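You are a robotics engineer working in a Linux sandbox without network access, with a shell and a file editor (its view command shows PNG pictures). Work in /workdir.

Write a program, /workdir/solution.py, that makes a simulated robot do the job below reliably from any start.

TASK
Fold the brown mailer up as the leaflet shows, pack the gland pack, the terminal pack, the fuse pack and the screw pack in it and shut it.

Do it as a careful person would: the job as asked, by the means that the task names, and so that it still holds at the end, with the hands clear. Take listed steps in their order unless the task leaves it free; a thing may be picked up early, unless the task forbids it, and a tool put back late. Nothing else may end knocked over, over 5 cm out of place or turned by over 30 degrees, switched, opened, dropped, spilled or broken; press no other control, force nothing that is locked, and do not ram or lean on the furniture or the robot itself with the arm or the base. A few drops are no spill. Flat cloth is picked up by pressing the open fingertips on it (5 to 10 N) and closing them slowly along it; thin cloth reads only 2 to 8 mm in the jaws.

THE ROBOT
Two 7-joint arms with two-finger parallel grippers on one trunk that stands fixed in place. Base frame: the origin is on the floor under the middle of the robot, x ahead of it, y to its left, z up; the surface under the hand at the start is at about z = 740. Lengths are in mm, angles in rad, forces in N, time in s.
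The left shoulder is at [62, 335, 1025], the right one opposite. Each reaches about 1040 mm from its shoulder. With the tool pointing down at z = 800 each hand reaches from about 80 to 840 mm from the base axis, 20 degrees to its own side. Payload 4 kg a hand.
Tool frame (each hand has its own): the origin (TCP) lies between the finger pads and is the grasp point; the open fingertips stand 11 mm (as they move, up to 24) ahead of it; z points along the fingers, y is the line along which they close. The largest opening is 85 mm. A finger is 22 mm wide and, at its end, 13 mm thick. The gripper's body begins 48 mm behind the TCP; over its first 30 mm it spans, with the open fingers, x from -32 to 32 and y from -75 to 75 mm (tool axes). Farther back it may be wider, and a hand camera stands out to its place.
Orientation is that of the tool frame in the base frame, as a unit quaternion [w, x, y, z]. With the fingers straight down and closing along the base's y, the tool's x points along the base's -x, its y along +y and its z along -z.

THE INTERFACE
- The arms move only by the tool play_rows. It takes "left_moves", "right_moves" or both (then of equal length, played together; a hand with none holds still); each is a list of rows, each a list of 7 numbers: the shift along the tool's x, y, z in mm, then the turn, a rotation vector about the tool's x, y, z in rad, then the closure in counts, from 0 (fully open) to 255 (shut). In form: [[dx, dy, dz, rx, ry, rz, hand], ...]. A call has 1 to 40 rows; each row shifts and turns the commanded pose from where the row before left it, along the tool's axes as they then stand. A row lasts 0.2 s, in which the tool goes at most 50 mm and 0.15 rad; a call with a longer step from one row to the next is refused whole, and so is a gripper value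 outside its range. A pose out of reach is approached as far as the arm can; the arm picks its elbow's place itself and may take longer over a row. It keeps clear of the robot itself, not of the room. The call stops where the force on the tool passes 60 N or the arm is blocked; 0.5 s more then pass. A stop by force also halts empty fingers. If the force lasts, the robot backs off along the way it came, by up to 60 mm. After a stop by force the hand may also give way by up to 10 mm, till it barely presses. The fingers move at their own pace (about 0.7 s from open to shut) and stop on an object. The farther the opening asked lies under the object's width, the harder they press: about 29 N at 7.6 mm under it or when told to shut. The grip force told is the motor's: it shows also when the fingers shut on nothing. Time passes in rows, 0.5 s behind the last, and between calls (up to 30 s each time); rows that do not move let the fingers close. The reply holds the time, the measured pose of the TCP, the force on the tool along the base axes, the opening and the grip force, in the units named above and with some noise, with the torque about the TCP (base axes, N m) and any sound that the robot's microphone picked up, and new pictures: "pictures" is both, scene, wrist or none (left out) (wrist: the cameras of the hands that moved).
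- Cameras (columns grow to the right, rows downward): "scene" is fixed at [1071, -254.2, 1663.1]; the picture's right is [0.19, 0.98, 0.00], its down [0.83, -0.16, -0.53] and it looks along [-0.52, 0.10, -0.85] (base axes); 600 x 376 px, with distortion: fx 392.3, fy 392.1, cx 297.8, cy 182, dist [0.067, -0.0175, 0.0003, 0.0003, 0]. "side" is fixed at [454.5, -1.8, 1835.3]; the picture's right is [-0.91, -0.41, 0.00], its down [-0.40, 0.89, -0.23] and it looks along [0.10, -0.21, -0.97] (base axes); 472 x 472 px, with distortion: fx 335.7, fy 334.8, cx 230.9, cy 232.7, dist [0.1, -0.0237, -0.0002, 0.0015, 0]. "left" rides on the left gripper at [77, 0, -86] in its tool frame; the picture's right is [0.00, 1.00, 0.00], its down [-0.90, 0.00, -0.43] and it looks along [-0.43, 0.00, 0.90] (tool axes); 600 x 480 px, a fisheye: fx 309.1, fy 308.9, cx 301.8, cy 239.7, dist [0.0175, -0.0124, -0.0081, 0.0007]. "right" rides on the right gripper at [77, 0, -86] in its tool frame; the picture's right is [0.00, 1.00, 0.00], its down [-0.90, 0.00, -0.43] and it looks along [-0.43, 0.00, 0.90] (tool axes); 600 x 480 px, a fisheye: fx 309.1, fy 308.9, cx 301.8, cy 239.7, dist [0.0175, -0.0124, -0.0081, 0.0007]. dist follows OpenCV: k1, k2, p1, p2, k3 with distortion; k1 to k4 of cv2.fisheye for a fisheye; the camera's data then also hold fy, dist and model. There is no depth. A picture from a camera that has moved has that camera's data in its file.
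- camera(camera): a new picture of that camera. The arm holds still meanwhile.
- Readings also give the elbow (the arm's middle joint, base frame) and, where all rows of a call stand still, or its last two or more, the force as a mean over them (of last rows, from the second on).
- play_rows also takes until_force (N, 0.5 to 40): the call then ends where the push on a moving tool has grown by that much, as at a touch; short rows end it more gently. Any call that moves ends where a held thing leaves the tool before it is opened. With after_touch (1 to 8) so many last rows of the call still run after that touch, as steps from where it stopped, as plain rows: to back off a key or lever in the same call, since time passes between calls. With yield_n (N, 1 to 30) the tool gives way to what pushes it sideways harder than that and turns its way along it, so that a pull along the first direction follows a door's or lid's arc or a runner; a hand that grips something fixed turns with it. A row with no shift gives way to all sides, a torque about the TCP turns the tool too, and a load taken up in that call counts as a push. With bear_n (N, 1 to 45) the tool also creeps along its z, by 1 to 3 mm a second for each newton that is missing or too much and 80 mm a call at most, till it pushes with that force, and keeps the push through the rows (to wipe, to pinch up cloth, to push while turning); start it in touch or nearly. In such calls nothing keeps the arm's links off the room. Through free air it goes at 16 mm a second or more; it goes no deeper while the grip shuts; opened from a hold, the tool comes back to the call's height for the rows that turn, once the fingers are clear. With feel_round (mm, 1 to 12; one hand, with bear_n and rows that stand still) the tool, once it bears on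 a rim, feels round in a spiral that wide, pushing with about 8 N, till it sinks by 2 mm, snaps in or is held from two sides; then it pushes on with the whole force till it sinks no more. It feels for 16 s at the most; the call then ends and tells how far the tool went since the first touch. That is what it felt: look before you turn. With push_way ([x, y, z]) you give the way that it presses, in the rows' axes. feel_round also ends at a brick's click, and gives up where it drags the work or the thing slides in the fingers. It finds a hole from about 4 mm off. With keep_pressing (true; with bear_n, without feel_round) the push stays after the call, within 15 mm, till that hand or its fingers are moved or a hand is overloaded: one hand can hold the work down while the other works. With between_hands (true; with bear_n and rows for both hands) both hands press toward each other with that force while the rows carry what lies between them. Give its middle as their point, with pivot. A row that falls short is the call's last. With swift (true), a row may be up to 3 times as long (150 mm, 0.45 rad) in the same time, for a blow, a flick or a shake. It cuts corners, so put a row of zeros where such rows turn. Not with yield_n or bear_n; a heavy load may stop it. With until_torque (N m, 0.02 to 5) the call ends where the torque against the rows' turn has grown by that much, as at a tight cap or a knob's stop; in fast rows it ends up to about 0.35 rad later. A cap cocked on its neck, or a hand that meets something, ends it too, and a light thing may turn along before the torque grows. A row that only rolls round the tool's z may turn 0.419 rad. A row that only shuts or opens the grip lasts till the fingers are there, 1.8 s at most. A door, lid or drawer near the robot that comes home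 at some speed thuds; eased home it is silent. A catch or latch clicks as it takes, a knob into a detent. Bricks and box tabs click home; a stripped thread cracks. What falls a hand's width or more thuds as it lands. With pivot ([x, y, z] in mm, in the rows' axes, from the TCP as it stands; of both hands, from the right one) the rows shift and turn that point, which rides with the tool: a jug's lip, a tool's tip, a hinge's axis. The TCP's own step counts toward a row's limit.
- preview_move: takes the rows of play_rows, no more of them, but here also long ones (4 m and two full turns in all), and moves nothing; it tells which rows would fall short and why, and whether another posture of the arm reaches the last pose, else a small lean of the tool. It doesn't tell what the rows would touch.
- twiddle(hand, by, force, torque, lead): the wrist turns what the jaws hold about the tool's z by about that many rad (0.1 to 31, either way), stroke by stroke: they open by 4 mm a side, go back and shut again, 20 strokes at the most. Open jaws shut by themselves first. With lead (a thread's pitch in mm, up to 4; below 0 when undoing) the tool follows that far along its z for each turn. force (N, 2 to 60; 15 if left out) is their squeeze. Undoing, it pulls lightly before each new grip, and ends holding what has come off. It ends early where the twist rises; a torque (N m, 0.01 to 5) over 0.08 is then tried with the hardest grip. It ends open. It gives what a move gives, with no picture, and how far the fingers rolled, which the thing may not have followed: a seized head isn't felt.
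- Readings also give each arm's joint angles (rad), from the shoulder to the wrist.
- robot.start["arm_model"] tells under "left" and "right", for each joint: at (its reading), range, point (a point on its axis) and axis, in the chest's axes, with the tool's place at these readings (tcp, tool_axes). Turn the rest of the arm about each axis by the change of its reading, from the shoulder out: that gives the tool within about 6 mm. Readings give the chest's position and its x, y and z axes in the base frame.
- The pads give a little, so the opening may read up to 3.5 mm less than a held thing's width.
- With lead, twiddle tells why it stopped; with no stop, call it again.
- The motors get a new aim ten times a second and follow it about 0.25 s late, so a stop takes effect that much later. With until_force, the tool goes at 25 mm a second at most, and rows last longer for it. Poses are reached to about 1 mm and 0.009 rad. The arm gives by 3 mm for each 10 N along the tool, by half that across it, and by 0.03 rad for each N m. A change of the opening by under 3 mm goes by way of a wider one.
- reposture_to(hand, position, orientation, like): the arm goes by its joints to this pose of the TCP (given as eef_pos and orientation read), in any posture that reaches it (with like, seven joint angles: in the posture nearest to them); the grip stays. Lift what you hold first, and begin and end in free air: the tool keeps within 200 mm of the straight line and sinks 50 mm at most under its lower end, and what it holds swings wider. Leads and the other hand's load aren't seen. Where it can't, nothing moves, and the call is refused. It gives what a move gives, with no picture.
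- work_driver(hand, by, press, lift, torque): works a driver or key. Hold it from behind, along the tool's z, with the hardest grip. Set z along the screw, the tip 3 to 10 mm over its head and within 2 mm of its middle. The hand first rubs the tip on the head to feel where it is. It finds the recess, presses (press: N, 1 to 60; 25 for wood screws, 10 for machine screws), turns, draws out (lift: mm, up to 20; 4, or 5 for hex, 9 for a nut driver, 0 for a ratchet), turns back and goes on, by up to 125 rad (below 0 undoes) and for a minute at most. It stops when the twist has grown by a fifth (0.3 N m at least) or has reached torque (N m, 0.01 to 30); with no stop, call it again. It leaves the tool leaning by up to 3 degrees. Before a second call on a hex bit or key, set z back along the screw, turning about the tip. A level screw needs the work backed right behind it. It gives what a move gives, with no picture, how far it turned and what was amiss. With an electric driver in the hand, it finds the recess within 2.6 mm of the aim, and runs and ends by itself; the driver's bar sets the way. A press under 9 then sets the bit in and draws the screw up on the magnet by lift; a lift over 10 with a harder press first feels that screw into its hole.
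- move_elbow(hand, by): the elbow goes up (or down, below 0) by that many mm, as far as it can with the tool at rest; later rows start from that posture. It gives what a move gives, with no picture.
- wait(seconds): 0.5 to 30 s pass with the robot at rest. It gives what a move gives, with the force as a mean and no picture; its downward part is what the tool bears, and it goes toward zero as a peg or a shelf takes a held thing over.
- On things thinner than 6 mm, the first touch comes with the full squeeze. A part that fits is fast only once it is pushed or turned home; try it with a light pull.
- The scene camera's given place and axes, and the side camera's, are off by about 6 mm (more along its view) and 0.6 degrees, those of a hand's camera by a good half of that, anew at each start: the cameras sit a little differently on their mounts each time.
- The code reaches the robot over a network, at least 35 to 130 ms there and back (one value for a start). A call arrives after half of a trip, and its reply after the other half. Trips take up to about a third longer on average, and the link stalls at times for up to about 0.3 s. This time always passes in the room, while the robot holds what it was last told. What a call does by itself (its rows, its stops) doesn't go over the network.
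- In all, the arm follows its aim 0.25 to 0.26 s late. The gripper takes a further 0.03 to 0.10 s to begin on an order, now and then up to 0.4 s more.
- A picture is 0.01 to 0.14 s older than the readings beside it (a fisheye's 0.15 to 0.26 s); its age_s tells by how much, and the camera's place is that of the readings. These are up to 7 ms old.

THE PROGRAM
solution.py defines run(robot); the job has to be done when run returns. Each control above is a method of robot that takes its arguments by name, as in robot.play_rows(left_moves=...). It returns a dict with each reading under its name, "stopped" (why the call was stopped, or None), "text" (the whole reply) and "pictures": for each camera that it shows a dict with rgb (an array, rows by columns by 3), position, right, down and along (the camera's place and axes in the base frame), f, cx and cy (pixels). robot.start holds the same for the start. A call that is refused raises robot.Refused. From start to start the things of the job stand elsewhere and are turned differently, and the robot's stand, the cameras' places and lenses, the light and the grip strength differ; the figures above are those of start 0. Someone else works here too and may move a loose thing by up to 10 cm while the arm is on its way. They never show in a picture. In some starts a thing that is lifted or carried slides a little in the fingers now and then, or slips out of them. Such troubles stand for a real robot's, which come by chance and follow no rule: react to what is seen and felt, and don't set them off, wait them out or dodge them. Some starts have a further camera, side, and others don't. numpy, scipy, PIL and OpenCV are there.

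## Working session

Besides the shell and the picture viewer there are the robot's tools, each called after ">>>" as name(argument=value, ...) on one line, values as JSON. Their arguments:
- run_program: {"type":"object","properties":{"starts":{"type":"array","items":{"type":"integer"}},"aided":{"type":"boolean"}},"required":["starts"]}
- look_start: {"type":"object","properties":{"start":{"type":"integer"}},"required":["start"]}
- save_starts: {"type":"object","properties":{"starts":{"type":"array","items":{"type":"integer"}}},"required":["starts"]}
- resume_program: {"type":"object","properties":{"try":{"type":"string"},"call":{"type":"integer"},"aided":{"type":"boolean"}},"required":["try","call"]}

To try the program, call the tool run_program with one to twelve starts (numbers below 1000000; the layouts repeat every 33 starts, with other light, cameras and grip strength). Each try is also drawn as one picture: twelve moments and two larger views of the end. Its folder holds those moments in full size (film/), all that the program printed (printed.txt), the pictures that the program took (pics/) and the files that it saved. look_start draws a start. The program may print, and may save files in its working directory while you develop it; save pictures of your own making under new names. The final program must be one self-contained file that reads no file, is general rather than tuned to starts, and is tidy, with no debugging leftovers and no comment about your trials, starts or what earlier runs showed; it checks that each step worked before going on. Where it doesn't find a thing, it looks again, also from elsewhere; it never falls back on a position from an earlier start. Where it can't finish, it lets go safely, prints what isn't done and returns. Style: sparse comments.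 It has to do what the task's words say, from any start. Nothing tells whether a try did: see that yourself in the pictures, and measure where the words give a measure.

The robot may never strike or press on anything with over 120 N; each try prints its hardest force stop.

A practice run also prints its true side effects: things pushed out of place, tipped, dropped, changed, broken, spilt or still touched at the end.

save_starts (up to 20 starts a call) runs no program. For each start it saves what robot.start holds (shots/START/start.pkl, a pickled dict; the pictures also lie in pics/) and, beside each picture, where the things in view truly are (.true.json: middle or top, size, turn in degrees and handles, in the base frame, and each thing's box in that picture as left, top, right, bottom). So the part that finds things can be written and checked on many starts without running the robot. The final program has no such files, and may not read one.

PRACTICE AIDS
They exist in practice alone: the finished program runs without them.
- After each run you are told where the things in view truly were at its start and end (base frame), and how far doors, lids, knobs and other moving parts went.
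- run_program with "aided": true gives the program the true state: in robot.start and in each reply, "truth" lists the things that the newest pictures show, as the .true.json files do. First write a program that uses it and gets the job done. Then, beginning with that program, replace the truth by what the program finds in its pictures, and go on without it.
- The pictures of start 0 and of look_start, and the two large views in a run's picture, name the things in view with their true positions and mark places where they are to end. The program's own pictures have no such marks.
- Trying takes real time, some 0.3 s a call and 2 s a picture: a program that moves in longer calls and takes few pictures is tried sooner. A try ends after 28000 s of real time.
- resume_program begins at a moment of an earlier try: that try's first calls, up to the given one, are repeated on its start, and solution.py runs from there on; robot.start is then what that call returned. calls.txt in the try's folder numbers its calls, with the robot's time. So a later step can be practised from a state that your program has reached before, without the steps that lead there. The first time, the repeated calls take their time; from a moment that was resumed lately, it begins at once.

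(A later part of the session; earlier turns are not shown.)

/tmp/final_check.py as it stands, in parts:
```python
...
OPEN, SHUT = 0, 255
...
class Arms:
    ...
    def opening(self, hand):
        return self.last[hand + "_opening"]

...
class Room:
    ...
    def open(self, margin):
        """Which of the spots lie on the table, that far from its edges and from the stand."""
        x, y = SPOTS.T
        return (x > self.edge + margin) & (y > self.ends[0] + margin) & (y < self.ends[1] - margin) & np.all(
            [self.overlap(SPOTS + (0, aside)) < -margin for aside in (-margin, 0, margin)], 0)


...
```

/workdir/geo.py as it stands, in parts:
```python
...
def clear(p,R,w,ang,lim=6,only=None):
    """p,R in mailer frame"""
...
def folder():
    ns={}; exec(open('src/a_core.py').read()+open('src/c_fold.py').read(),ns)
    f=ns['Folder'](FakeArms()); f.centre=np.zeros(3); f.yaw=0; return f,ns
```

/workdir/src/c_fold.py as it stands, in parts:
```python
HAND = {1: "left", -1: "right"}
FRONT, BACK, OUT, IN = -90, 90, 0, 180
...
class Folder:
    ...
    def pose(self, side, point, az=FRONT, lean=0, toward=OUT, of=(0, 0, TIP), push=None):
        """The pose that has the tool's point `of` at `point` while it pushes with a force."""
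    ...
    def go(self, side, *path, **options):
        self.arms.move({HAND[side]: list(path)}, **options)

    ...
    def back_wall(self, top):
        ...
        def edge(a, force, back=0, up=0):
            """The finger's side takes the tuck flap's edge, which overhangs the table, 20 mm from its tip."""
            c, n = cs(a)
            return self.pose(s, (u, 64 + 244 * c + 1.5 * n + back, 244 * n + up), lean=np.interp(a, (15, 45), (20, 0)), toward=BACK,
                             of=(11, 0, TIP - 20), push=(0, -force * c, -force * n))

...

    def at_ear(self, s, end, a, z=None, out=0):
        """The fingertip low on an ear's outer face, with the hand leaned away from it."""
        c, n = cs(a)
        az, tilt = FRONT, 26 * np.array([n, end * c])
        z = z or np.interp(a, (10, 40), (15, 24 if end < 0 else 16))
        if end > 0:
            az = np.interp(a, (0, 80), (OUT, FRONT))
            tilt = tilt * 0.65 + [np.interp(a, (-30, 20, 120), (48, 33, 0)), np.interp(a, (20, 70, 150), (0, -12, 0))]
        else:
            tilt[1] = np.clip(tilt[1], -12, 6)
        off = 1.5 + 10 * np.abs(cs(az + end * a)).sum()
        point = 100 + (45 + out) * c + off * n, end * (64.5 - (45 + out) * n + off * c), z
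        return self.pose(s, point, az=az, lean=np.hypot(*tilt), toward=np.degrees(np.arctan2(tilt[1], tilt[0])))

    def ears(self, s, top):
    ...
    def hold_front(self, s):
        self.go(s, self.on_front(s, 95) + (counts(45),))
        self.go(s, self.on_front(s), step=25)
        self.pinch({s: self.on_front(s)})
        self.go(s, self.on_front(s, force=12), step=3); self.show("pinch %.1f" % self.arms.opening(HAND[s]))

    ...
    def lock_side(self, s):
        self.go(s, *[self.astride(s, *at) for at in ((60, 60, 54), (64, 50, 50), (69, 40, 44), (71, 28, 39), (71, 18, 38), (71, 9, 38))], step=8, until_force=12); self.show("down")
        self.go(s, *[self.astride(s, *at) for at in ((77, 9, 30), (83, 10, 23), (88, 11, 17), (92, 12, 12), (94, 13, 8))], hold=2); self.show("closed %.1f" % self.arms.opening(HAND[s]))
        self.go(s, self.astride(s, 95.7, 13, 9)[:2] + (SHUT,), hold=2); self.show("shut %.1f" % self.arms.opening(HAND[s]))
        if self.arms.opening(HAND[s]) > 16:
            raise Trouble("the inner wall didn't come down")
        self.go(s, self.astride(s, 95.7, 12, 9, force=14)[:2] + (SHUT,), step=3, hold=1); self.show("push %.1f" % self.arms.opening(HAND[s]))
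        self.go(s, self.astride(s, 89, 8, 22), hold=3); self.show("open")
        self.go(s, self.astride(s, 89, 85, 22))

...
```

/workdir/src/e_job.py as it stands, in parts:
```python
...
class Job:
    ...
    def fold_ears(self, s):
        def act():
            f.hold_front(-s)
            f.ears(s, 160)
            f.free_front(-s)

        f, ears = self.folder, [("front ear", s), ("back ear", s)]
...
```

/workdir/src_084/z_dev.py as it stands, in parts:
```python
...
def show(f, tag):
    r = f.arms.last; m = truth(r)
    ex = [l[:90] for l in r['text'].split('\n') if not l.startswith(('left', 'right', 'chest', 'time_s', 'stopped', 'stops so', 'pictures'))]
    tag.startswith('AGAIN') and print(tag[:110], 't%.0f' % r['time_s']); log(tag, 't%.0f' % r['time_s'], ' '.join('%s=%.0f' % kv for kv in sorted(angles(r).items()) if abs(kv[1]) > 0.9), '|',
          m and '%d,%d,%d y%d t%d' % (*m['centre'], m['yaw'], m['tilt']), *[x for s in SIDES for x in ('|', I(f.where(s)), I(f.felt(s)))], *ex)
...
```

```bash
cd /workdir && for s in 97 82; do echo == $s; f=$(find runs/087_start$s -name log.txt); sed -n '/^-- back/,/^-- ears2/p' $f | cut -c1-200 | head -60; done; grep -h "^ears \|^back ear\|^away" $(find runs/08[67]* -name log.txt) | grep LW= | cut -c1-150
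```

```text
== 97
-- back
push t268 F=85 lFE=-12 | 501,-1,742 y92 t0 | (-39.8 319.4 -15.4) (0.5 0.3 -0.5) | (197.8 1.5 -6.6) (-2.4 6.0 35.2)
15 t270 F=85 L=8 T=2 lFE=-12 | 504,-1,742 y91 t0 | (-40.9 305.2 40.0) (1.0 5.8 -0.2) | (198.4 0.5 -6.4) (-2.5 4.3 33.5)
45 t272 F=85 L=24 T=5 lFE=-12 | 504,-1,742 y91 t0 | (-42.2 248.9 151.2) (-0.2 3.0 1.5) | (198.4 0.4 -6.4) (-2.7 3.4 33.0)
top t279 B=143 F=85 L=9 lBE=-12 lFE=-12 rBE=-12 | 507,-2,741 y91 t0 | (-42.2 32.2 29.6) (6.5 13.1 20.6) | (198.9 -0.8 -6.7) (-2.6 2.1 32.6)
dwell t294 B=150 F=85 L=7 lBE=-36 lFE=-12 rBE=-36 | 508,-2,741 y91 t0 | (-42.2 29.1 25.6) (3.0 6.7 12.8) | (199.0 -0.9 -6.7) (-2.5 2.0 32.7)
away t300 B=92 F=85 L=11 lBE=-17 lFE=-12 | 507,-2,742 y91 t0 | (209.6 164.8 214.7) (0.6 0.4 -0.5) | (199.0 -1.0 -6.7) (-2.8 2.5 34.1)
SEE look t305 (506.8 -2.2 90.7) err (-0.2 -0.2 -0.3) n980 res0.28 u(0.2 0.3 0.1) F=85 B=93 L=9 | true T=1 lFE=-12 rBE=-17 rFE=-12
-- ears1
pinch 3.0 t313 B=90 F=87 L=10 lBE=-17 lFE=-12 rFE=-12 | 507,-4,742 y91 t0 | (217.4 -48.2 231.3) (-0.2 -0.7 0.0) | (42.9 -66.0 32.2) (0.9 1.4 10.7)
ear t329 B=75 F=88 L=7 lFE=-12 rBE=151 rFE=-12 rLW=22 | 506,-7,742 y93 t0 | (61.3 36.8 18.6) (0.5 -0.4 -0.1) | (43.2 -66.3 31.7) (1.1 0.0 9.6)
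back ear t331 B=75 F=88 L=7 lFE=-12 rBE=89 rFE=-12 rLW=22 | 507,-6,742 y93 t0 | (66.5 -8.9 85.6) (-0.6 -0.7 -0.7) | (43.1 -66.6 31.7) (0.1 -0.5 9.0)
ear t345 B=75 F=88 lFE=-12 rBE=89 rFE=159 rLW=22 | 508,-5,741 y92 t0 | (64.0 -35.3 21.9) (0.2 0.5 0.1) | (43.1 -66.8 31.6) (0.9 -0.5 9.1)
ears t347 F=88 lFE=-12 rBE=89 rFE=94 rLW=22 | 508,-5,741 y92 t0 | (122.3 -25.2 91.6) (0.5 -0.6 -0.4) | (43.1 -66.8 31.6) (1.5 0.0 9.2)
SEE look t354 (505.4 -4.8 91.6) err (-0.6 0.2 0.6) n903 res0.27 u(0.2 0.3 0.1) F=86 lFE=90 B=76 L=7 lBE=90 | true lFE=-12 rBE=89 rFE=94 rLW=22
-- ears2
== 82
-- back
push t218 F=85 lFE=-12 | 506,-2,742 y91 t0 | (-38.5 313.0 -20.6) (2.1 5.5 0.5) | (201.1 0.2 -6.7) (1.9 3.2 31.7)
15 t220 F=85 L=8 T=2 lFE=-12 | 507,-2,742 y91 t0 | (-39.5 304.5 43.3) (-0.2 3.0 -0.1) | (201.0 0.1 -6.6) (3.7 2.9 32.3)
45 t221 F=85 L=16 T=5 lFE=-12 | 507,-2,742 y91 t0 | (-40.3 250.3 155.4) (0.5 3.9 1.8) | (201.1 0.1 -6.7) (2.5 2.7 30.7)
top t229 B=143 F=85 L=3 T=1 lBE=-12 lFE=-12 | 511,-2,741 y90 t0 | (-41.0 33.6 30.0) (6.0 9.4 22.4) | (201.2 -0.3 -6.7) (2.7 2.3 30.5)
dwell t244 B=151 F=85 L=3 lBE=-39 lFE=-12 rBE=-39 | 511,-2,741 y90 t0 | (-41.4 29.9 25.1) (2.5 3.1 13.8) | (201.2 -0.3 -6.7) (2.5 2.6 31.0)
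away t250 B=90 F=85 T=1 lBE=-18 lFE=-12 | 511,-2,742 y90 t0 | (209.2 171.5 213.5) (-0.7 -0.1 0.6) | (201.2 -0.4 -6.8) (2.1 2.9 31.4)
SEE look t255 (511.6 -3.9 89.6) err (0.6 -1.9 -0.4) n1025 res0.22 u(0.2 0.3 0.1) F=86 B=90 L=5 | true T=1 lFE=-12 rBE=-18 rFE=-12
-- ears1
pinch 2.7 t263 B=89 F=87 L=4 lBE=-18 lFE=-12 rFE=-12 | 511,-3,742 y90 t0 | (217.1 -49.5 230.0) (0.7 -1.1 0.2) | (41.4 -65.8 32.0) (0.1 0.4 11.4)
ear t280 B=77 F=87 L=3 lFE=-12 rBE=153 rFE=-12 | 511,-3,741 y90 t0 | (61.8 32.7 15.5) (0.3 -0.4 -0.0) | (41.3 -65.8 31.7) (0.4 1.0 11.4)
back ear t281 B=77 F=87 L=3 lFE=-12 rBE=90 rFE=-12 | 511,-3,742 y90 t0 | (64.6 -8.7 83.9) (0.2 0.0 -0.6) | (41.3 -65.8 31.7) (0.1 0.3 11.5)
ear t295 B=77 F=87 lFE=-12 rBE=90 rFE=160 | 511,-3,742 y91 t0 | (62.9 -33.9 22.5) (0.2 0.5 -0.2) | (41.3 -65.7 31.6) (0.5 1.1 11.1)
ears t298 F=87 lFE=-12 rBE=90 rFE=94 | 511,-3,742 y91 t0 | (119.9 -20.9 89.6) (-0.1 0.6 -0.3) | (41.2 -65.6 31.4) (-0.1 0.7 11.2)
SEE look t305 (511.3 -4.5 90.2) err (0.3 -1.5 0.2) n857 res0.20 u(0.2 0.3 0.1) F=86 lFE=91 B=77 L=4 lBE=91 | true lFE=-12 rBE=90 rFE=94
-- ears2
back ear t331 B=75 F=88 L=7 lFE=-12 rBE=89 rFE=-12 rLW=22 | 507,-6,742 y93 t0 | (66.5 -8.9 85.6) (-0.6 -0.7 -0.7) | (43.1 -66.6 31.7) (0.1 -0.5 9.0)
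ears t347 F=88 lFE=-12 rBE=89 rFE=94 rLW=22 | 508,-5,741 y92 t0 | (122.3 -25.2 91.6) (0.5 -0.6 -0.4) | (43.1 -66.8 31.6) (1.5 0.0 9.2)
```

```bash
cd /workdir && cat geo.py; cat dev.py | head -40; grep -n "" $(find runs/087_start97 -name joints.txt) | awk '$2>305 && $2<333' | cut -c1-200
```

```text
import numpy as np, cv2
from scipy.spatial.transform import Rotation as Ro
def mir(P): return [(-u,v) for u,v in P]
PAN={'base':(None,None,None,[(-103.2,-64),(103.2,-64),(103.2,64),(-103.2,64)]),
 'F':('base',(0,-64),(0,-1),[(-100,-64),(100,-64),(100,-127),(-100,-127)]),
 'B':('base',(0,64),(0,1),[(-100,64),(100,64),(100,126.8),(-100,126.8)]),
 'L':('B',(0,126.8),(0,1),[(-94,126.8),(94,126.8),(94,251.5),(-94,251.5)]),
 'T':('L',(0,251.5),(0,1),[(-89,251.5),(89,251.5),(89,288),(83,302),(69,308.5),(-69,308.5),(-83,302),(-89,288)])}
ear=[(100,66.5),(158,66.5),(159,109),(133,123),(100,125)]
for s,c in((1,'r'),(-1,'l')):
    m=lambda P:[(s*u,v) for u,v in P]
    PAN[c+'FE']=('F',(s*100,0),(s,0),m([(u,-v) for u,v in ear]))
    PAN[c+'BE']=('B',(s*100,0),(s,0),m(ear))
    PAN[c+'LW']=('L',(s*92,0),(s,0),m([(92,129),(110,133),(120,140),(130,152),(140,169),(147,185),(147,227),(92,245)]))
    PAN[c+'OW']=('base',(s*103.2,0),(s,0),m([(103.2,-65),(166.3,-65),(166.3,65),(103.2,65)]))
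    PAN[c+'WT']=(c+'OW',(s*166.3,0),(s,0),m([(166.3,-62),(173.2,-62),(173.2,62),(166.3,62)]))
    PAN[c+'IW']=(c+'WT',(s*173.2,0),(s,0),m([(173.2,-61),(233,-58.5),(233,58.5),(173.2,61)]))
def frames(ang):
    T={}
    for n,(par,p,d,_) in PAN.items():
        if par is None: T[n]=(np.eye(3),np.zeros(3)); continue
        ax=np.cross([*d,0],[0,0,1.]); R=Ro.from_rotvec(ax*np.radians(ang.get(n,0))).as_matrix(); q=np.array([*p,1.5])
        Rp,tp=T[par]; T[n]=(Rp@R,Rp@(q-R@q)+tp)
    return T
def box(x,y0,y1,z0,z1,st=3):
    g=np.meshgrid(*[np.linspace(a,b,max(2,int((b-a)/st)+1)) for a,b in((-x,x),(y0,y1),(z0,z1))]); P=np.stack([a.ravel() for a in g],1)
    k=(abs(P[:,0])==x)|(P[:,1]==y0)|(P[:,1]==y1)|(P[:,2]==z0)|(P[:,2]==z1); return P[k]
def tip(w): return 24-13*(w/85)**2.3
import functools
@functools.lru_cache(None)
def gripper(w=0):
    t=tip(w); h=w/2; G={}
    def both(P): return np.vstack([P,P*[1,-1,1]])
    G['tip']=both(np.vstack([box(11,h,h+6.3,t-4,t,2),box(11,h,h+12.5,t-14,t-4,2)]))
    G['finger']=both(box(11,h,h+12.5,t-40,t-14))
    G['knuckle']=both(box(14,h*.8+5,h+30-w*.1,t-56,t-42))
    G['link']=both(box(20,15,78,-48,-33,5))
    G['body']=box(32,-75,75,-78,-48,8)
    a=np.radians(np.arange(0,360,10)); G['wrist']=np.vstack([np.c_[45*np.cos(a),45*np.sin(a),np.full(36,z)] for z in range(-300,-80,10)])
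    G['cam']=box(14,-14,14,-110,-72,5)+[77,0,0]
    return G
def pdist(P,poly):
    poly=np.array(poly,float); a=poly; b=np.roll(poly,-1,0); d=b-a
    t=np.clip(((P[:,None,:2]-a)*d).sum(2)/(d*d).sum(1),0,1); e=np.linalg.norm(P[:,None,:2]-a-t[...,None]*d,axis=2).min(1)
    cr=d[:,0]*(P[:,None,1]-a[:,1])-d[:,1]*(P[:,None,0]-a[:,0]); ins=(cr>=0).all(1)|(cr<=0).all(1)
    return np.hypot(np.where(ins,0,e),P[:,2]-1.5)-1.5
def clear(p,R,w,ang,lim=6,only=None):
    """p,R in mailer frame"""
    T=frames(ang); out=[]
    for g,P in gripper(w).items():
        W=P@R.T+p
        if W[:,2].min()<lim: out.append((W[:,2].min(),g,'table',W[W[:,2].argmin()]))
        for n,(Rn,tn) in T.items():
            if only and n not in only: continue
            L=(W-tn)@Rn; po=np.array(PAN[n][3]); k=(abs(L[:,2]-1.5)<lim+2)&(L[:,:2]>po.min(0)-lim-2).all(1)&(L[:,:2]<po.max(0)+lim+2).all(1)
            if not k.any(): continue
            d=pdist(L[k],PAN[n][3]); i=d.argmin()
            if d[i]<lim: out.append((d[i],g,n,W[k][i]))
    return ' '.join('%s-%s %.0f(z%.0f)'%(g,n,d,q[2]) for d,g,n,q in sorted(out,key=lambda x:x[0]))
class FakeArms:
    def give(s,*a): return np.zeros(3)
def folder():
    ns={}; exec(open('src/a_core.py').read()+open('src/c_fold.py').read(),ns)
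    f=ns['Folder'](FakeArms()); f.centre=np.zeros(3); f.yaw=0; return f,ns
import glob,pickle,numpy as np,types
exec(''.join(open(f).read() for f in sorted(glob.glob('/workdir/src/[a-x]*.py'))))
from tr import things
from PIL import Image
np.set_printoptions(suppress=True,precision=2,linewidth=200)
def start(i):
    return types.SimpleNamespace(start=pickle.load(open(f'/workdir/shots/{i}/start.pkl','rb')))
def overlay(view,place,folds,found=None,k=2):
    im=cv2.resize(view.shot['rgb'],None,fx=k,fy=k,interpolation=cv2.INTER_CUBIC)
    for n,(R,p) in frames(place,folds).items():
        for a in view.project(RIMS[n][0]@R.T+p): cv2.circle(im,tuple(np.int32((a+.5)*k-.5)),1,(0,0,255),-1)
    if found:
        F=frames(place,folds)
        for n,pts,nor,off in found:
            at=view.project(pts@F[n][0].T+F[n][1]); e=at+nor*(off-(at*nor).sum(1))[:,None]
            for a in e: cv2.circle(im,tuple(np.int32((a+.5)*k-.5)),1,(255,0,0),-1)
    return im
import json,os
def shot(path):
    d={k:(np.array(v) if isinstance(v,list) else v) for k,v in json.load(open(path+'.json')).items()}; d['rgb']=np.array(Image.open(path+'.png').convert('RGB')); return d
def replay(run):
    d='/workdir/runs/%s/pics/'%run
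    names=sorted(os.path.basename(f)[:-4] for f in glob.glob(d+'*.png'))
    pics={n[4:]:shot(d+n) for n in names if n.startswith('000')}
    eyes=Eyes(types.SimpleNamespace(start={'pictures':{k:pics[k] for k in ('scene','side','left','right') if k in pics}}))
    return eyes,{n:(lambda n=n:View(n[4:],shot(d+n),eyes)) for n in names if not n.startswith('000')}
119:play_rows 305.4 | [552 224 993] -0.04 0.49 -0.06 1.45 -0.34 1.21 -1.50 o84.8 | [ 569 -221  992] 0.35 0.58 0.59 1.38 -0.66 1.40 -1.20 o85.0 
120:play_rows 308.9 | [552 224 993] -0.04 0.49 -0.06 1.45 -0.34 1.21 -1.50 o84.8 | [577 -48 853] 0.59 0.83 0.50 1.37 -0.81 1.13 -1.39 o45.4 
121:play_rows 310.1 | [552 223 994] -0.04 0.49 -0.06 1.45 -0.34 1.21 -1.50 o84.8 | [574 -51 796] 0.56 0.90 0.45 1.44 -0.87 1.01 -1.29 o45.4 
122:play_rows 311.6 | [552 224 993] -0.04 0.49 -0.06 1.45 -0.34 1.21 -1.50 o84.8 | [574 -52 795] 0.56 0.91 0.45 1.43 -0.86 1.02 -1.30 o3.2 
123:play_rows 312.8 | [552 224 993] -0.04 0.49 -0.06 1.45 -0.34 1.21 -1.50 o84.8 | [574 -52 794] 0.56 0.91 0.45 1.43 -0.86 1.01 -1.29 o3.0 
124:play_rows 315.1 | [384 180 797] -0.41 0.72 -0.43 2.26 -0.96 0.41 -0.59 o0.0 | [574 -52 794] 0.56 0.91 0.45 1.44 -0.87 1.01 -1.29 o3.0 
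125:play_rows 322.5 | [475  61 781] 0.39 0.89 -0.09 1.44 -0.16 1.03 -0.37 o0.0 | [574 -52 794] 0.56 0.91 0.45 1.43 -0.86 1.01 -1.28 o3.0 
126:wait 329.1 | [475  61 781] 0.39 0.89 -0.09 1.44 -0.16 1.03 -0.37 o0.0 | [574 -52 794] 0.56 0.91 0.45 1.43 -0.86 1.01 -1.28 o3.0 
127:play_rows 331.0 | [520  70 848] 0.25 0.81 -0.15 1.36 -0.22 1.11 -0.26 o0.0 | [575 -52 794] 0.56 0.91 0.45 1.43 -0.86 1.01 -1.28 o3.0 
```

```bash
cd /workdir && cat > t22.py <<'E'
from geo import *
import sys
f,ns=folder(); OUT=0
def lerp(a,b,t):
    return a[0]+(b[0]-a[0])*t, a[1]@Ro.from_rotvec(Ro.from_matrix(a[1].T@b[1]).as_rotvec()*t).as_matrix()
for B,L in ((90,4),(90,10),(93,11),(84,7)):
    print('B,L',B,L)
    start=f.pose(1,(215,-60,230),az=0,lean=20)
    way=[start,f.pose(1,(215,130,130),az=0,lean=35),f.pose(1,(170,120,40),az=0,lean=35)]+[f.at_ear(1,1,a) for a in range(-30,161,10)]
    names=['s','a','b']+list(range(-30,161,10))
    for i in range(len(way)-1):
        for t in ((0.25,.5,.75,1) if i<3 else (1,)):
            p,R=lerp(way[i],way[i+1],t); c=clear(p,R,0,dict(B=B,L=L,F=87),lim=10,only=['rLW','L'])
            if c: print('  ',names[i+1],t,c)
E
python3 t22.py
```

```text
B,L 90 4
   -30 1 tip-table 7(z7)
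   -20 1 tip-table 7(z7)
   -10 1 tip-table 7(z7)
   0 1 tip-table 6(z6)
   10 1 tip-table 6(z6)
   20 1 tip-table 7(z7)
   30 1 tip-table 8(z8)
   40 1 tip-table 9(z9)
   50 1 tip-table 10(z10)
   160 1 wrist-L 10(z137)
B,L 90 10
   -30 1 tip-table 7(z7)
   -20 1 tip-table 7(z7)
   -10 1 tip-table 7(z7)
   0 1 tip-table 6(z6)
   10 1 tip-table 6(z6)
   20 1 tip-table 7(z7)
   30 1 tip-table 8(z8) body-rLW 8(z116)
   40 1 body-rLW 6(z113) tip-table 9(z9)
   50 1 body-rLW 5(z121) tip-table 10(z10)
   60 1 body-rLW 8(z117)
   80 1 body-rLW 9(z145)
   90 1 wrist-rLW 8(z130)
   100 1 wrist-rLW 10(z130)
   150 1 wrist-L 6(z136) wrist-rLW 7(z135)
   160 1 wrist-L 2(z137) wrist-rLW 5(z135)
B,L 93 11
   -30 1 tip-table 7(z7)
   -20 1 tip-table 7(z7)
   -10 1 tip-table 7(z7)
   0 1 tip-table 6(z6)
   10 1 tip-table 6(z6)
   20 1 tip-table 7(z7) body-rLW 10(z112)
   30 1 body-rLW 4(z121) tip-table 8(z8)
   40 1 body-rLW 0(z117) tip-table 9(z9)
   50 1 body-rLW -0(z113) tip-table 10(z10)
   60 1 body-rLW 1(z129)
   70 1 body-rLW 5(z125)
   80 1 body-rLW 0(z145) body-L 3(z119) wrist-rLW 5(z133)
   90 1 wrist-rLW 2(z141) body-L 6(z144) body-rLW 6(z144)
   100 1 wrist-rLW 1(z139)
   110 1 wrist-rLW 3(z158)
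   120 1 wrist-rLW 5(z162)
   130 1 wrist-rLW 5(z135) wrist-L 7(z137)
   140 1 wrist-rLW 2(z136) wrist-L 3(z137)
   150 1 wrist-rLW -1(z145) wrist-L -1(z166) body-L 9(z104)
   160 1 wrist-L -1(z138) wrist-rLW -1(z173) body-L 4(z101) body-rLW 5(z91)
B,L 84 7
   -30 1 tip-table 7(z7)
   -20 1 tip-table 7(z7)
   -10 1 tip-table 7(z7)
   0 1 tip-table 6(z6)
   10 1 tip-table 6(z6)
   20 1 tip-table 7(z7)
   30 1 tip-table 8(z8)
   40 1 tip-table 9(z9)
   50 1 tip-table 10(z10)
```

```bash
cd /workdir && awk '$2>258 && $2<280' $(find runs/087_start97 -name joints.txt) | cut -c1-250; echo; awk '$2>208 && $2<230' $(find runs/087_start82 -name joints.txt) | cut -c1-250; for d in runs/08[67]*; do f=$(find $d -name log.txt); echo -n "${d:5} "; sed -n '/^-- back/,/^-- ears1/p' $f | grep -E "^(push|45|away)" | awk '{printf "%s ", $0}' | sed -E 's/\| \(19[0-9.]+ [^)]*\) \([^)]*\)//g; s/\| \(20[0-9.]+ -?[0-9.]+ -[^)]*\) \([^)]*\)//g; s/[lr][FB]E=-?[0-9]+ //g; s/ t[0-9]+//g; s/F=8. //g'| cut -c1-220; echo; done
```

```text
play_rows 259.0 | [557 226 990] -0.10 0.51 -0.15 1.43 -0.30 1.20 -1.51 o85.3 | [ 508 -211  854] 0.36 0.63 0.51 1.80 -0.79 0.98 -0.95 o85.4 
play_rows 260.2 | [557 226 990] -0.10 0.51 -0.15 1.44 -0.30 1.20 -1.51 o85.3 | [ 505 -206  760] 0.31 0.81 0.41 1.86 -0.98 0.81 -0.74 o85.4 
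play_rows 261.8 | [556 226 990] -0.10 0.51 -0.15 1.43 -0.30 1.20 -1.51 o85.3 | [ 505 -206  755] 0.30 0.82 0.40 1.86 -0.99 0.80 -0.73 o85.5 
play_rows 266.9 | [170 -47 761] 1.52 0.70 -0.04 2.08 0.84 0.52 -2.36 o0.2 | [ 505 -206  755] 0.30 0.82 0.40 1.86 -0.99 0.80 -0.74 o85.5 
play_rows 268.3 | [174 -51 747] 1.53 0.74 -0.02 2.07 0.86 0.49 -2.38 o0.2 | [ 505 -206  755] 0.30 0.82 0.40 1.86 -0.99 0.80 -0.74 o85.5 
play_rows 269.9 | [188 -52 802] 1.40 0.61 -0.14 2.04 0.77 0.63 -2.21 o0.2 | [ 506 -207  756] 0.30 0.82 0.41 1.86 -0.99 0.80 -0.74 o85.5 
play_rows 271.9 | [253 -51 915] 0.76 0.47 -0.48 1.76 0.25 0.97 -1.36 o0.2 | [ 506 -207  756] 0.30 0.82 0.41 1.86 -0.99 0.80 -0.74 o85.5 
play_rows 273.9 | [421 -42 979] 0.54 0.60 -0.45 1.31 0.25 1.29 -1.02 o0.2 | [ 506 -207  756] 0.30 0.82 0.41 1.86 -0.99 0.80 -0.74 o85.5 
play_rows 278.9 | [469 -43 793] 0.55 0.88 -0.35 1.42 0.35 0.91 -1.03 o0.2 | [ 507 -207  755] 0.30 0.82 0.41 1.86 -0.99 0.80 -0.75 o85.5 

play_rows 209.0 | [566 217 990] 0.15 0.53 0.24 1.41 -0.50 1.28 -1.36 o84.9 | [ 509 -211  762] 0.01 0.78 -0.03 1.84 -0.60 0.61 -1.07 o85.3 
play_rows 210.6 | [566 217 990] 0.15 0.53 0.24 1.41 -0.50 1.28 -1.36 o84.9 | [ 508 -212  755] -0.02 0.79 -0.07 1.85 -0.58 0.58 -1.08 o85.7 
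play_rows 216.2 | [173 -47 762] 1.63 0.70 0.12 2.09 0.67 0.45 -2.18 o0.1 | [ 508 -212  755] -0.02 0.79 -0.07 1.85 -0.58 0.58 -1.08 o85.7 
play_rows 218.1 | [185 -46 741] 1.64 0.75 0.17 2.10 0.71 0.36 -2.20 o0.1 | [ 508 -212  755] -0.02 0.79 -0.07 1.85 -0.58 0.58 -1.08 o85.7 
play_rows 219.6 | [193 -47 805] 1.55 0.59 0.07 2.07 0.63 0.54 -2.05 o0.1 | [ 508 -212  755] -0.02 0.79 -0.07 1.85 -0.58 0.57 -1.08 o85.7 
play_rows 221.4 | [256 -47 919] 0.90 0.43 -0.26 1.76 0.12 0.96 -1.22 o0.1 | [ 508 -212  755] -0.02 0.79 -0.07 1.85 -0.58 0.57 -1.08 o85.7 
play_rows 223.6 | [431 -44 984] 0.65 0.58 -0.23 1.27 0.12 1.30 -0.89 o0.1 | [ 508 -212  755] -0.02 0.79 -0.07 1.85 -0.58 0.57 -1.08 o85.7 
play_rows 228.6 | [472 -44 794] 0.64 0.85 -0.18 1.42 0.19 0.88 -0.90 o0.1 | [ 509 -212  755] -0.02 0.79 -0.07 1.85 -0.58 0.57 -1.08 o86.1 
086_start66 push | 506,0,742 y91 | (-39.8 312.8 -22.6) (1.9 3.9 1.2)  45 L=15 T=5 | 507,0,742 y91 | (-41.0 248.4 153.3) (1.0 2.6 0.1)  away B=92 L=3 | 514,-1,742 y89 | (210.4 172.8 210.9) (-0.1 -0.6 0.4)  

086_start69 push | 505,1,742 y90 | (-38.8 311.3 -20.9) (0.3 4.6 -0.2)  45 L=15 T=5 | 506,1,742 y90 | (-38.9 250.8 153.5) (1.4 1.8 0.8)  away B=94 L=4 | 508,1,742 y89 | (212.0 167.5 216.1) (-0.7 0.1 -0.7)  

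086_start71 push | 504,1,742 y91 | (-40.2 310.9 -23.1) (0.5 1.7 0.0)  45 L=16 T=5 | 505,1,742 y91 | (-40.0 249.7 152.0) (0.1 1.8 0.6)  away B=89 L=4 | 510,1,742 y90 | (211.8 170.7 213.7) (0.1 -0.7 0.4)  

086_start74 push | 500,1,742 y91 | (-39.4 311.0 -22.3) (-0.3 2.1 0.0)  the left forearm leant on something, up to 5 N 45 L=19 T=5 | 500,1,742 y91 | (-40.1 248.9 152.3) (0.0 2.8 0.9)  away B=92 L=7 | 504,1,742 y90 | (212.1 170.5 214.

086_start75 push | 505,-1,742 y91 | (-38.4 312.1 -20.0) (0.9 3.7 -0.5)  45 L=18 T=5 | 506,-1,741 y91 | (-39.0 250.2 153.1) (-0.1 3.7 1.4)  away B=92 L=6 | 508,-1,742 y91 | (208.3 170.8 215.3) (-0.1 -0.1 0.3)  

086_start79 push L=-1 | 503,3,742 y91 | (-39.5 312.5 -24.2) (2.6 7.8 -0.6)  45 L=16 T=5 | 505,2,742 y91 | (-40.4 247.9 151.0) (0.9 3.4 0.3)  away B=91 L=4 | 508,2,742 y90 | (209.5 166.8 214.8) (0.0 0.4 0.4)  

086_start81 push | 509,-2,742 y91 | (-39.8 312.3 -22.6) (1.5 5.2 -0.3)  45 L=17 T=5 | 509,-2,742 y91 | (-39.8 249.1 152.5) (0.7 2.3 1.5)  away B=92 L=5 | 513,-2,742 y90 | (209.8 171.4 215.1) (-0.2 -0.4 0.5)  

086_start87 push | 506,0,742 y91 | (-39.5 312.1 -22.3) (1.1 5.0 0.1)  45 L=15 T=5 | 507,1,741 y91 | (-38.4 248.3 154.2) (1.0 3.5 1.2)  away B=91 L=3 | 509,1,742 y91 | (210.8 167.3 215.0) (-0.2 0.2 0.3)  

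087_start68 push | 505,2,742 y91 | (-37.7 310.8 -23.1) (-0.3 0.7 -0.7)  45 L=19 T=5 | 506,2,742 y90 | (-38.9 247.3 152.8) (0.4 2.7 0.4)  away B=90 L=7 | 510,1,742 y89 | (205.8 170.2 215.7) (-0.3 -0.2 -0.1)  

087_start76 push T=-1 | 505,0,742 y91 | (-39.1 313.0 -22.9) (1.1 5.7 1.3)  45 L=16 T=5 | 506,0,742 y91 | (-39.9 248.7 154.8) (0.8 1.7 0.9)  away B=91 L=4 | 512,-1,742 y89 | (210.6 172.5 212.8) (0.1 -0.2 -0.8)  

087_start82 push | 506,-2,742 y91 | (-38.5 313.0 -20.6) (2.1 5.5 0.5)  45 L=16 T=5 | 507,-2,742 y91 | (-40.3 250.3 155.4) (0.5 3.9 1.8)  away B=90 T=1 | 511,-2,742 y90 | (209.2 171.5 213.5) (-0.7 -0.1 0.6)  

087_start83 
087_start85 push | 504,1,742 y91 | (-39.4 310.8 -22.7) (-1.1 2.3 0.3)  45 L=17 T=5 | 504,1,742 y91 | (-39.4 250.1 153.3) (1.0 3.5 1.9)  away B=90 L=5 | 507,1,742 y91 | (212.0 171.2 215.2) (0.9 -0.4 0.1)  

087_start90 push | 504,1,742 y91 | (-41.0 310.9 -25.6) (-0.3 2.1 0.1)  45 L=18 T=5 | 504,1,742 y91 | (-39.6 248.3 150.9) (1.5 2.4 1.3)  away B=90 L=6 | 510,1,742 y90 | (210.1 169.0 217.8) (-0.1 0.3 -0.4)  

087_start92 push | 503,-1,742 y92 | (-39.7 312.4 -23.0) (0.0 1.1 -0.6)  45 L=19 T=5 | 505,-1,741 y91 | (-38.8 246.6 153.2) (-0.1 1.7 1.2)  away B=92 L=7 | 505,-1,742 y91 | (211.8 169.5 217.2) (-0.5 -0.6 -0.9)  

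087_start95 push | 503,1,742 y92 | (-39.5 311.0 -22.4) (0.5 0.7 -0.1)  45 L=17 T=5 | 504,1,742 y91 | (-38.9 248.5 152.2) (0.3 4.0 2.3)  away B=92 L=5 | 506,1,742 y91 | (210.4 171.7 214.5) (-0.8 -0.3 -0.2)  

087_start97 push | 501,-1,742 y92 | (-39.8 319.4 -15.4) (0.5 0.3 -0.5)  45 L=24 T=5 | 504,-1,742 y91 | (-42.2 248.9 151.2) (-0.2 3.0 1.5)  away B=92 L=11 | 507,-2,742 y91 | (209.6 164.8 214.7) (0.6 0.4 -0.5)  

087_start98 push | 503,2,742 y91 | (-38.1 313.3 -21.4) (1.6 6.2 0.2)  45 L=16 T=5 | 504,2,742 y91 | (-39.3 248.2 155.6) (-0.0 3.6 1.6)  away B=90 L=4 | 512,0,742 y89 | (210.4 167.0 215.8) (0.2 -0.9 -0.7)  
```

```bash
cd /workdir && grep -r "leant\|brush\|touched\|struck" runs/07[1-9]* runs/08* --include=joints.txt | sed -E 's/\| \[ *[0-9]+ +-[0-9]+ +[0-9]+\] -?0\.[0-9]+ 0\.[78].*o8[0-9.]+//' | cut -c1-220 | head -20; grep -rh "" runs/08[67]* --include=joints.txt | sed -E 's/.*\|.*\|.* o-?[0-9.]+ //' | sed -E 's/[0-9.]+/N/g' | sort | uniq -c | sort -rn | head -20
```

```text
runs/085_start23/joints.txt:play_rows 65.7 | [735 -64 778] 0.12 1.18 -0.52 1.49 0.18 -0.33 0.38 o0.3 | [518  31 768] 0.41 0.92 -0.22 1.42 -0.12 0.74 -1.58 o0.0  the left wrist leant on something, up to 6 N
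runs/085_start23/joints.txt:play_rows 67.0 | [761  41 777] -0.17 1.23 -0.68 1.51 0.41 -0.23 0.40 o0.3 | [517  31 768] 0.41 0.93 -0.22 1.41 -0.12 0.76 -1.58 o0.0  the left wrist leant on something, up to 5 N
runs/085_start6/joints.txt:play_rows 47.9 | [589 -12 768] 0.35 1.05 -0.19 1.12 -0.15 0.98 -1.35 o0.0 | [810  50 783] 0.13 1.24 -0.55 1.26 -0.29 -0.24 0.78 o0.0  the right wrist leant on something, up to 7 N
runs/085_start6/joints.txt:play_rows 49.1 | [588 -12 768] 0.36 1.06 -0.18 1.09 -0.14 1.02 -1.36 o0.0 | [819  55 783] 0.15 1.25 -0.53 1.21 -0.30 -0.19 0.78 o0.0  the right wrist leant on something, up to 10 N
runs/086_start74/joints.txt:play_rows 225.6 | [180 -43 740] 1.65 0.75 0.17 2.11 0.71 0.37 -2.22 o0.0   the left forearm leant on something, up to 5 N
   5224 
     33  heard: click, click
     14 stopped in row N (left hand): the held thing left the tool; the commanded pose is now the measured one
      4 stopped in row N (left hand): the force on the tool changed by as much as was asked; the commanded pose now lies on the row's line, as far along as the tool got
      3 stopped in row N (right hand): the force on the tool changed by as much as was asked; the commanded pose now lies on the row's line, as far along as the tool got
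      3 stopped in row N (left hand): the force on the tool passed its limit at N N (the readings are from after the stop); the commanded pose is now the measured one
      2 stopped in row N (right hand): the held thing left the tool; the commanded pose is now the measured one
      1  the left forearm leant on something, up to N N
```

```bash
cd /workdir && python3 - <<'E'
p='src/c_fold.py'; s=open(p).read()
old='np.interp(a, (-30, 20, 120), (48, 33, 0)), np.interp(a, (20, 70, 150), (0, -12, 0))'
new='np.interp(a, (-30, 55, 80, 120), (48, 30, 16, 0)), np.interp(a, (20, 70, 150), (0, -14, 0))'
assert old in s; open('/tmp/c_old.py','w').write(s); open(p,'w').write(s.replace(old,new))
E
cat > t22.py <<'E'
from geo import *
import sys
f,ns=folder(); OUT=0
for B,L in ((93,11),(85,4)):
    print('B,L',B,L)
    for a in range(-10,131,10):
        p,R=f.at_ear(1,1,a); c=clear(p,R,0,dict(B=B,L=L,F=87,rBE=a,rFE=-12),lim=11)
        print('  ',a,c)
E
python3 t22.py; cp src/c_fold.py /tmp/c_new.py; cp /tmp/c_old.py src/c_fold.py; python3 t22.py | tail -16;  cp /tmp/c_new.py src/c_fold.py
```

```text
B,L 93 11
   -10 tip-rBE -1(z14) finger-rBE 2(z23) tip-table 6(z6) knuckle-rBE 11(z56)
   0 tip-rBE -1(z14) finger-rBE 3(z25) tip-table 6(z6) tip-rOW 7(z9)
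   10 tip-rBE -0(z16) tip-rOW 5(z8) finger-rBE 5(z25) tip-table 6(z6)
   20 tip-rBE 1(z18) tip-rOW 3(z6) tip-table 6(z6) link-table 6(z6) finger-rBE 7(z27) tip-rWT 8(z6) finger-rOW 11(z13)
   30 tip-rBE 1(z20) tip-rOW 4(z7) link-table 5(z5) tip-table 7(z7) finger-rBE 7(z27) tip-rWT 7(z8) finger-rOW 11(z14) finger-rWT 11(z14) body-rLW 11(z113)
   40 tip-rBE 2(z22) link-table 4(z4) tip-rOW 4(z7) tip-table 7(z7) finger-rBE 7(z29) body-rLW 9(z109) tip-rWT 9(z9)
   50 tip-rBE 2(z22) link-table 3(z3) tip-rOW 4(z7) link-rIW 5(z6) tip-table 7(z7) body-rLW 8(z109) finger-rBE 8(z30)
   60 tip-rBE 2(z23) link-rIW 3(z6) tip-rOW 5(z8) link-table 6(z6) finger-rBE 8(z31) body-rLW 8(z124) tip-table 8(z8)
   70 tip-rBE 1(z24) tip-rOW 6(z9) finger-rBE 7(z31) link-rIW 8(z11) tip-table 9(z9) body-rLW 10(z120)
   80 tip-rBE 1(z24) body-rLW 4(z146) body-L 6(z121) finger-rBE 6(z33) tip-rOW 8(z11) tip-table 11(z11)
   90 tip-rBE 0(z24) finger-rBE 5(z32) wrist-rLW 5(z132) tip-rOW 8(z11) body-rLW 9(z145) body-L 9(z145) knuckle-rBE 11(z69)
   100 tip-rBE 1(z27) wrist-rLW 4(z129) finger-rBE 5(z36) tip-rOW 8(z11) knuckle-rBE 10(z67) tip-base 10(z12)
   110 tip-rBE -0(z26) finger-rBE 3(z35) wrist-rLW 6(z149) tip-rOW 8(z11) tip-base 8(z11) knuckle-rBE 9(z66)
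   120 tip-rBE -1(z25) finger-rBE 2(z35) wrist-rLW 7(z134) tip-base 9(z12) knuckle-rBE 9(z64) tip-rOW 11(z12)
   130 tip-rBE -1(z25) finger-rBE 1(z35) wrist-rLW 6(z135) wrist-L 8(z137) tip-base 9(z12) knuckle-rBE 10(z63)
B,L 85 4
   -10 tip-rBE -1(z24) finger-rBE -1(z25) tip-table 6(z6) knuckle-rBE 10(z55)
   0 tip-rBE -1(z26) finger-rBE -0(z25) tip-table 6(z6) tip-rOW 7(z9)
   10 tip-rBE -1(z20) finger-rBE 2(z27) tip-rOW 5(z8) tip-table 6(z6)
   20 tip-rBE -1(z18) tip-rOW 3(z6) finger-rBE 4(z29) tip-table 6(z6) link-table 6(z6) tip-rWT 8(z6) finger-rOW 11(z13)
   30 tip-rBE -1(z20) tip-rOW 4(z7) finger-rBE 5(z29) link-table 5(z5) tip-table 7(z7) tip-rWT 7(z8) finger-rOW 11(z14) finger-rWT 11(z14)
   40 tip-rBE -0(z22) link-table 4(z4) tip-rOW 4(z7) finger-rBE 5(z30) tip-table 7(z7) tip-rWT 9(z9)
   50 tip-rBE 0(z22) link-table 3(z3) tip-rOW 4(z7) link-rIW 5(z6) finger-rBE 6(z31) tip-table 7(z7)
   60 tip-rBE 0(z23) link-rIW 3(z6) tip-rOW 5(z8) link-table 6(z6) finger-rBE 6(z32) tip-table 8(z8)
   70 tip-rBE 0(z24) finger-rBE 6(z31) tip-rOW 6(z9) link-rIW 8(z11) tip-table 9(z9)
   80 tip-rBE 1(z24) finger-rBE 6(z33) tip-rOW 8(z11) tip-table 11(z11)
   90 tip-rBE 0(z24) finger-rBE 5(z33) tip-rOW 8(z11) knuckle-rBE 10(z69)
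   100 tip-rBE 1(z27) finger-rBE 6(z36) tip-rOW 8(z11) knuckle-rBE 10(z69) tip-base 10(z12)
   110 tip-rBE 1(z26) finger-rBE 5(z35) tip-rOW 8(z11) tip-base 8(z11) knuckle-rBE 10(z67)
   120 tip-rBE 0(z25) finger-rBE 4(z35) tip-base 9(z12) knuckle-rBE 9(z65) tip-rOW 11(z12)
   130 tip-rBE 1(z25) finger-rBE 4(z35) tip-base 9(z12)
B,L 85 4
   -10 tip-rBE -1(z23) finger-rBE -1(z24) tip-table 7(z7) knuckle-rBE 10(z54)
   0 tip-rBE -1(z26) finger-rBE -0(z26) tip-table 6(z6) tip-rOW 8(z10) knuckle-rBE 11(z55)
   10 tip-rBE -1(z20) finger-rBE 2(z27) tip-rOW 5(z8) tip-table 6(z6)
   20 tip-rBE -1(z19) finger-rBE 3(z29) tip-rOW 4(z7) tip-table 7(z7) tip-rWT 8(z7)
   30 tip-rBE -1(z21) finger-rBE 4(z30) tip-rOW 5(z8) tip-rWT 8(z8) tip-table 8(z8)
   40 tip-rBE -1(z22) finger-rBE 4(z31) tip-rOW 6(z9) tip-table 9(z9) tip-rWT 10(z9)
   50 tip-rBE -0(z23) finger-rBE 4(z32) tip-rOW 7(z10) tip-table 10(z10)
   60 tip-rBE -0(z23) finger-rBE 5(z31) tip-rOW 7(z10) tip-table 10(z10)
   70 tip-rBE -0(z23) finger-rBE 5(z32) tip-rOW 8(z11) tip-table 11(z11)
   80 tip-rBE 0(z24) finger-rBE 5(z33) tip-rOW 8(z11) knuckle-rBE 11(z69)
   90 tip-rBE 0(z23) finger-rBE 5(z33) knuckle-rBE 8(z69) tip-rOW 9(z12)
   100 tip-rBE 1(z26) finger-rBE 5(z35) knuckle-rBE 9(z67) tip-rOW 9(z12) tip-base 11(z12)
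   110 tip-rBE 1(z26) finger-rBE 5(z35) tip-rOW 9(z12) tip-base 9(z12) knuckle-rBE 9(z66)
   120 tip-rBE 0(z25) finger-rBE 4(z35) tip-base 9(z12) knuckle-rBE 9(z65) tip-rOW 11(z12)
   130 tip-rBE 1(z25) finger-rBE 4(z35) tip-base 9(z12) knuckle-rBE 11(z64)
```

```bash
cd /workdir && cp /tmp/c_old.py src/c_fold.py && python3 - <<'E'
p='src/c_fold.py'; s=open(p).read()
def rep(a,b):
    global s
    assert a in s, a
    s=s.replace(a,b)
rep('np.interp(a, (-30, 20, 120), (48, 33, 0))','np.interp(a, (-30, 30, 120), (48, 33, 0))')
rep('lean=np.interp(a, (15, 45), (20, 0)), toward=BACK','lean=np.interp(a, (15, 45), (16, 0)), toward=BACK')
rep('''        if self.arms.opening(HAND[s]) > 16:
''','''        if not 6 < self.arms.opening(HAND[s]) < 16:
''')
rep('''    def at_ear(self''','''    def lean_back(self, s):
        """Pushes the upright lid back, so that its wings are out of the hand's way."""
        def at(v):
            return self.pose(s, (50, v, 222), az=OUT, lean=15) + (SHUT,)

        self.go(s, at(-25))
        self.go(s, at(68), step=12, hold=3); self.show("leaning")
        self.go(s, at(0), self.pose(s, (215, 0, 180), az=OUT, lean=25)); self.show("leaned")

    def at_ear(self''')
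open(p,'w').write(s)
p='src/e_job.py'; s=open(p).read()
rep('''            f.hold_front(-s)
            f.ears(s, 160)''','''            f.hold_front(-s)
            if self.seen["back"] + self.seen["lid"] > 98:
                f.lean_back(s)
            f.ears(s, 160)''')
open(p,'w').write(s)
E
python3 mk.py 087_start97 ears1 stop=fill
```

```text
try 087_start97 call ['173']
```

>>> resume_program(try="087_start97", call=173, aided=true)

```text
start 97: the program ran to its end; ended at 342 s after 30 calls; force stops 0; side effects: none; picture: runs/088_start97/film.png
truly, at the start (base frame, mm): brown mailer middle [574.0, 14.0, 741.0], turned -127.0 degrees; gland pack middle [589.0, 244.0, 751.0], turned -168.0 degrees; brown mailer inside top [577.0, 12.0, 743.0], turned -127.0 degrees; terminal pack middle [640.0, -319.0, 750.0], turned 57.0 degrees; fuse pack middle [479.0, 359.0, 749.0], turned -130.0 degrees; screw pack middle [403.0, -239.0, 749.0], turned 13.0 degrees; brown mailer right inner wall middle [450.0, -149.0, 741.0], turned to 0.0 degrees (shut 90.0, open 0.0); brown mailer left front ear middle [577.0, 173.0, 741.0], turned to -0.0 degrees (shut 90.0, open 0.0); brown mailer right wall top middle [471.0, -121.0, 741.0], turned to 0.0 degrees (shut 90.0, open 0.0); brown mailer right outer wall middle [492.0, -93.0, 741.0], turned to 0.0 degrees (shut 90.0, open 0.0); brown mailer front wall middle [498.0, 72.0, 741.0], turned to 0.0 degrees (shut 90.0, open 0.0); brown mailer right back ear middle [571.0, -145.0, 741.0], turned to 0.0 degrees (shut 90.0, open 0.0); brown mailer right front ear middle [421.0, -31.0, 741.0], turned to -0.0 degrees (shut 90.0, open 0.0); brown mailer left outer wall middle [655.0, 121.0, 741.0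], turned to 0.0 degrees (shut 90.0, open 0.0); brown mailer left wall top middle [677.0, 149.0, 741.0], turned to 0.0 degrees (shut 90.0, open 0.0); brown mailer left inner wall middle [697.0, 177.0, 741.0], turned to 0.0 degrees (shut 90.0, open 0.0)
truly, at the end (base frame, mm): brown mailer middle [508.0, -7.0, 741.0], turned 89.0 degrees; gland pack middle [611.0, 443.0, 751.0], turned 180.0 degrees; brown mailer inside top [504.0, -7.0, 743.0], turned 89.0 degrees; terminal pack middle [610.0, -444.0, 750.0], turned -1.0 degrees; fuse pack middle [500.0, 484.0, 749.0], turned 180.0 degrees; screw pack middle [503.0, -485.0, 749.0], turned 0.0 degrees; brown mailer right lid wing middle [467.0, 109.0, 866.0], turned to 0.1 degrees (shut 90.0, open 0.0); brown mailer left lid wing middle [465.0, -122.0, 866.0], turned to 0.0 degrees (shut 90.0, open 0.0); brown mailer tuck flap middle [489.0, -6.0, 952.0], turned to 1.2 degrees (shut 90.0, open 0.0); brown mailer right inner wall middle [510.0, 197.0, 742.0], turned to 0.2 degrees (shut 90.0, open 0.0); brown mailer left inner wall middle [505.0, -211.0, 741.0], turned to 0.3 degrees (shut 90.0, open 0.0); brown mailer right wall top middle [510.0, 163.0, 742.0], turned to -0.0 degrees (shut 90.0, open 0.0); brown mailer left wall top middle [506.0, -177.0, 742.0], turned to -0.3 degrees (shut 90.0, open 0.0); brown mailer left front ear middle [600.0, -136.0, 742.0], turned to 0.9 degrees (shut 90.0, open 0.0); brown mailer right front ear middle [604.0, 121.0, 742.0], turned to 0.3 degrees (shut 90.0, open 0.0); brown mailer right outer wall middle [509.0, 128.0, 742.0], turned to 0.0 degrees (shut 90.0, open 0.0)
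truly, parts that move: brown mailer right inner wall turns from 90 (shut) to 0 (open) degrees: 0 at the start, 0 to 0.2 on the way, 0.2 at the end; brown mailer left front ear turns from 90 (shut) to 0 (open) degrees: -0 at the start, -0 to 1.3 on the way, 0.9 at the end; brown mailer right wall top turns from 90 (shut) to 0 (open) degrees: 0 at the start, -0.1 to 0.1 on the way, -0 at the end; brown mailer right outer wall turns from 90 (shut) to 0 (open) degrees: 0 at the start, -0.1 to 0 on the way, 0 at the end; brown mailer front wall turns from 90 (shut) to 0 (open) degrees: 0 at the start, 0 to 0.1 on the way, 0.1 at the end; brown mailer right back ear turns from 90 (shut) to 0 (open) degrees: 0 at the start, -57.1 to 0.1 on the way, -29.8 at the end; brown mailer right front ear turns from 90 (shut) to 0 (open) degrees: -0 at the start, -0 to 0.3 on the way, 0.3 at the end; brown mailer left outer wall turns from 90 (shut) to 0 (open) degrees: 0 at the start, -0.5 to 0.1 on the way, 0 at the end
AGAIN the fingers missed the card t308
AGAIN the fingers missed the card t322
AGAIN the fingers missed the card t336
TROUBLE in ears1 the ears didn't fold
```

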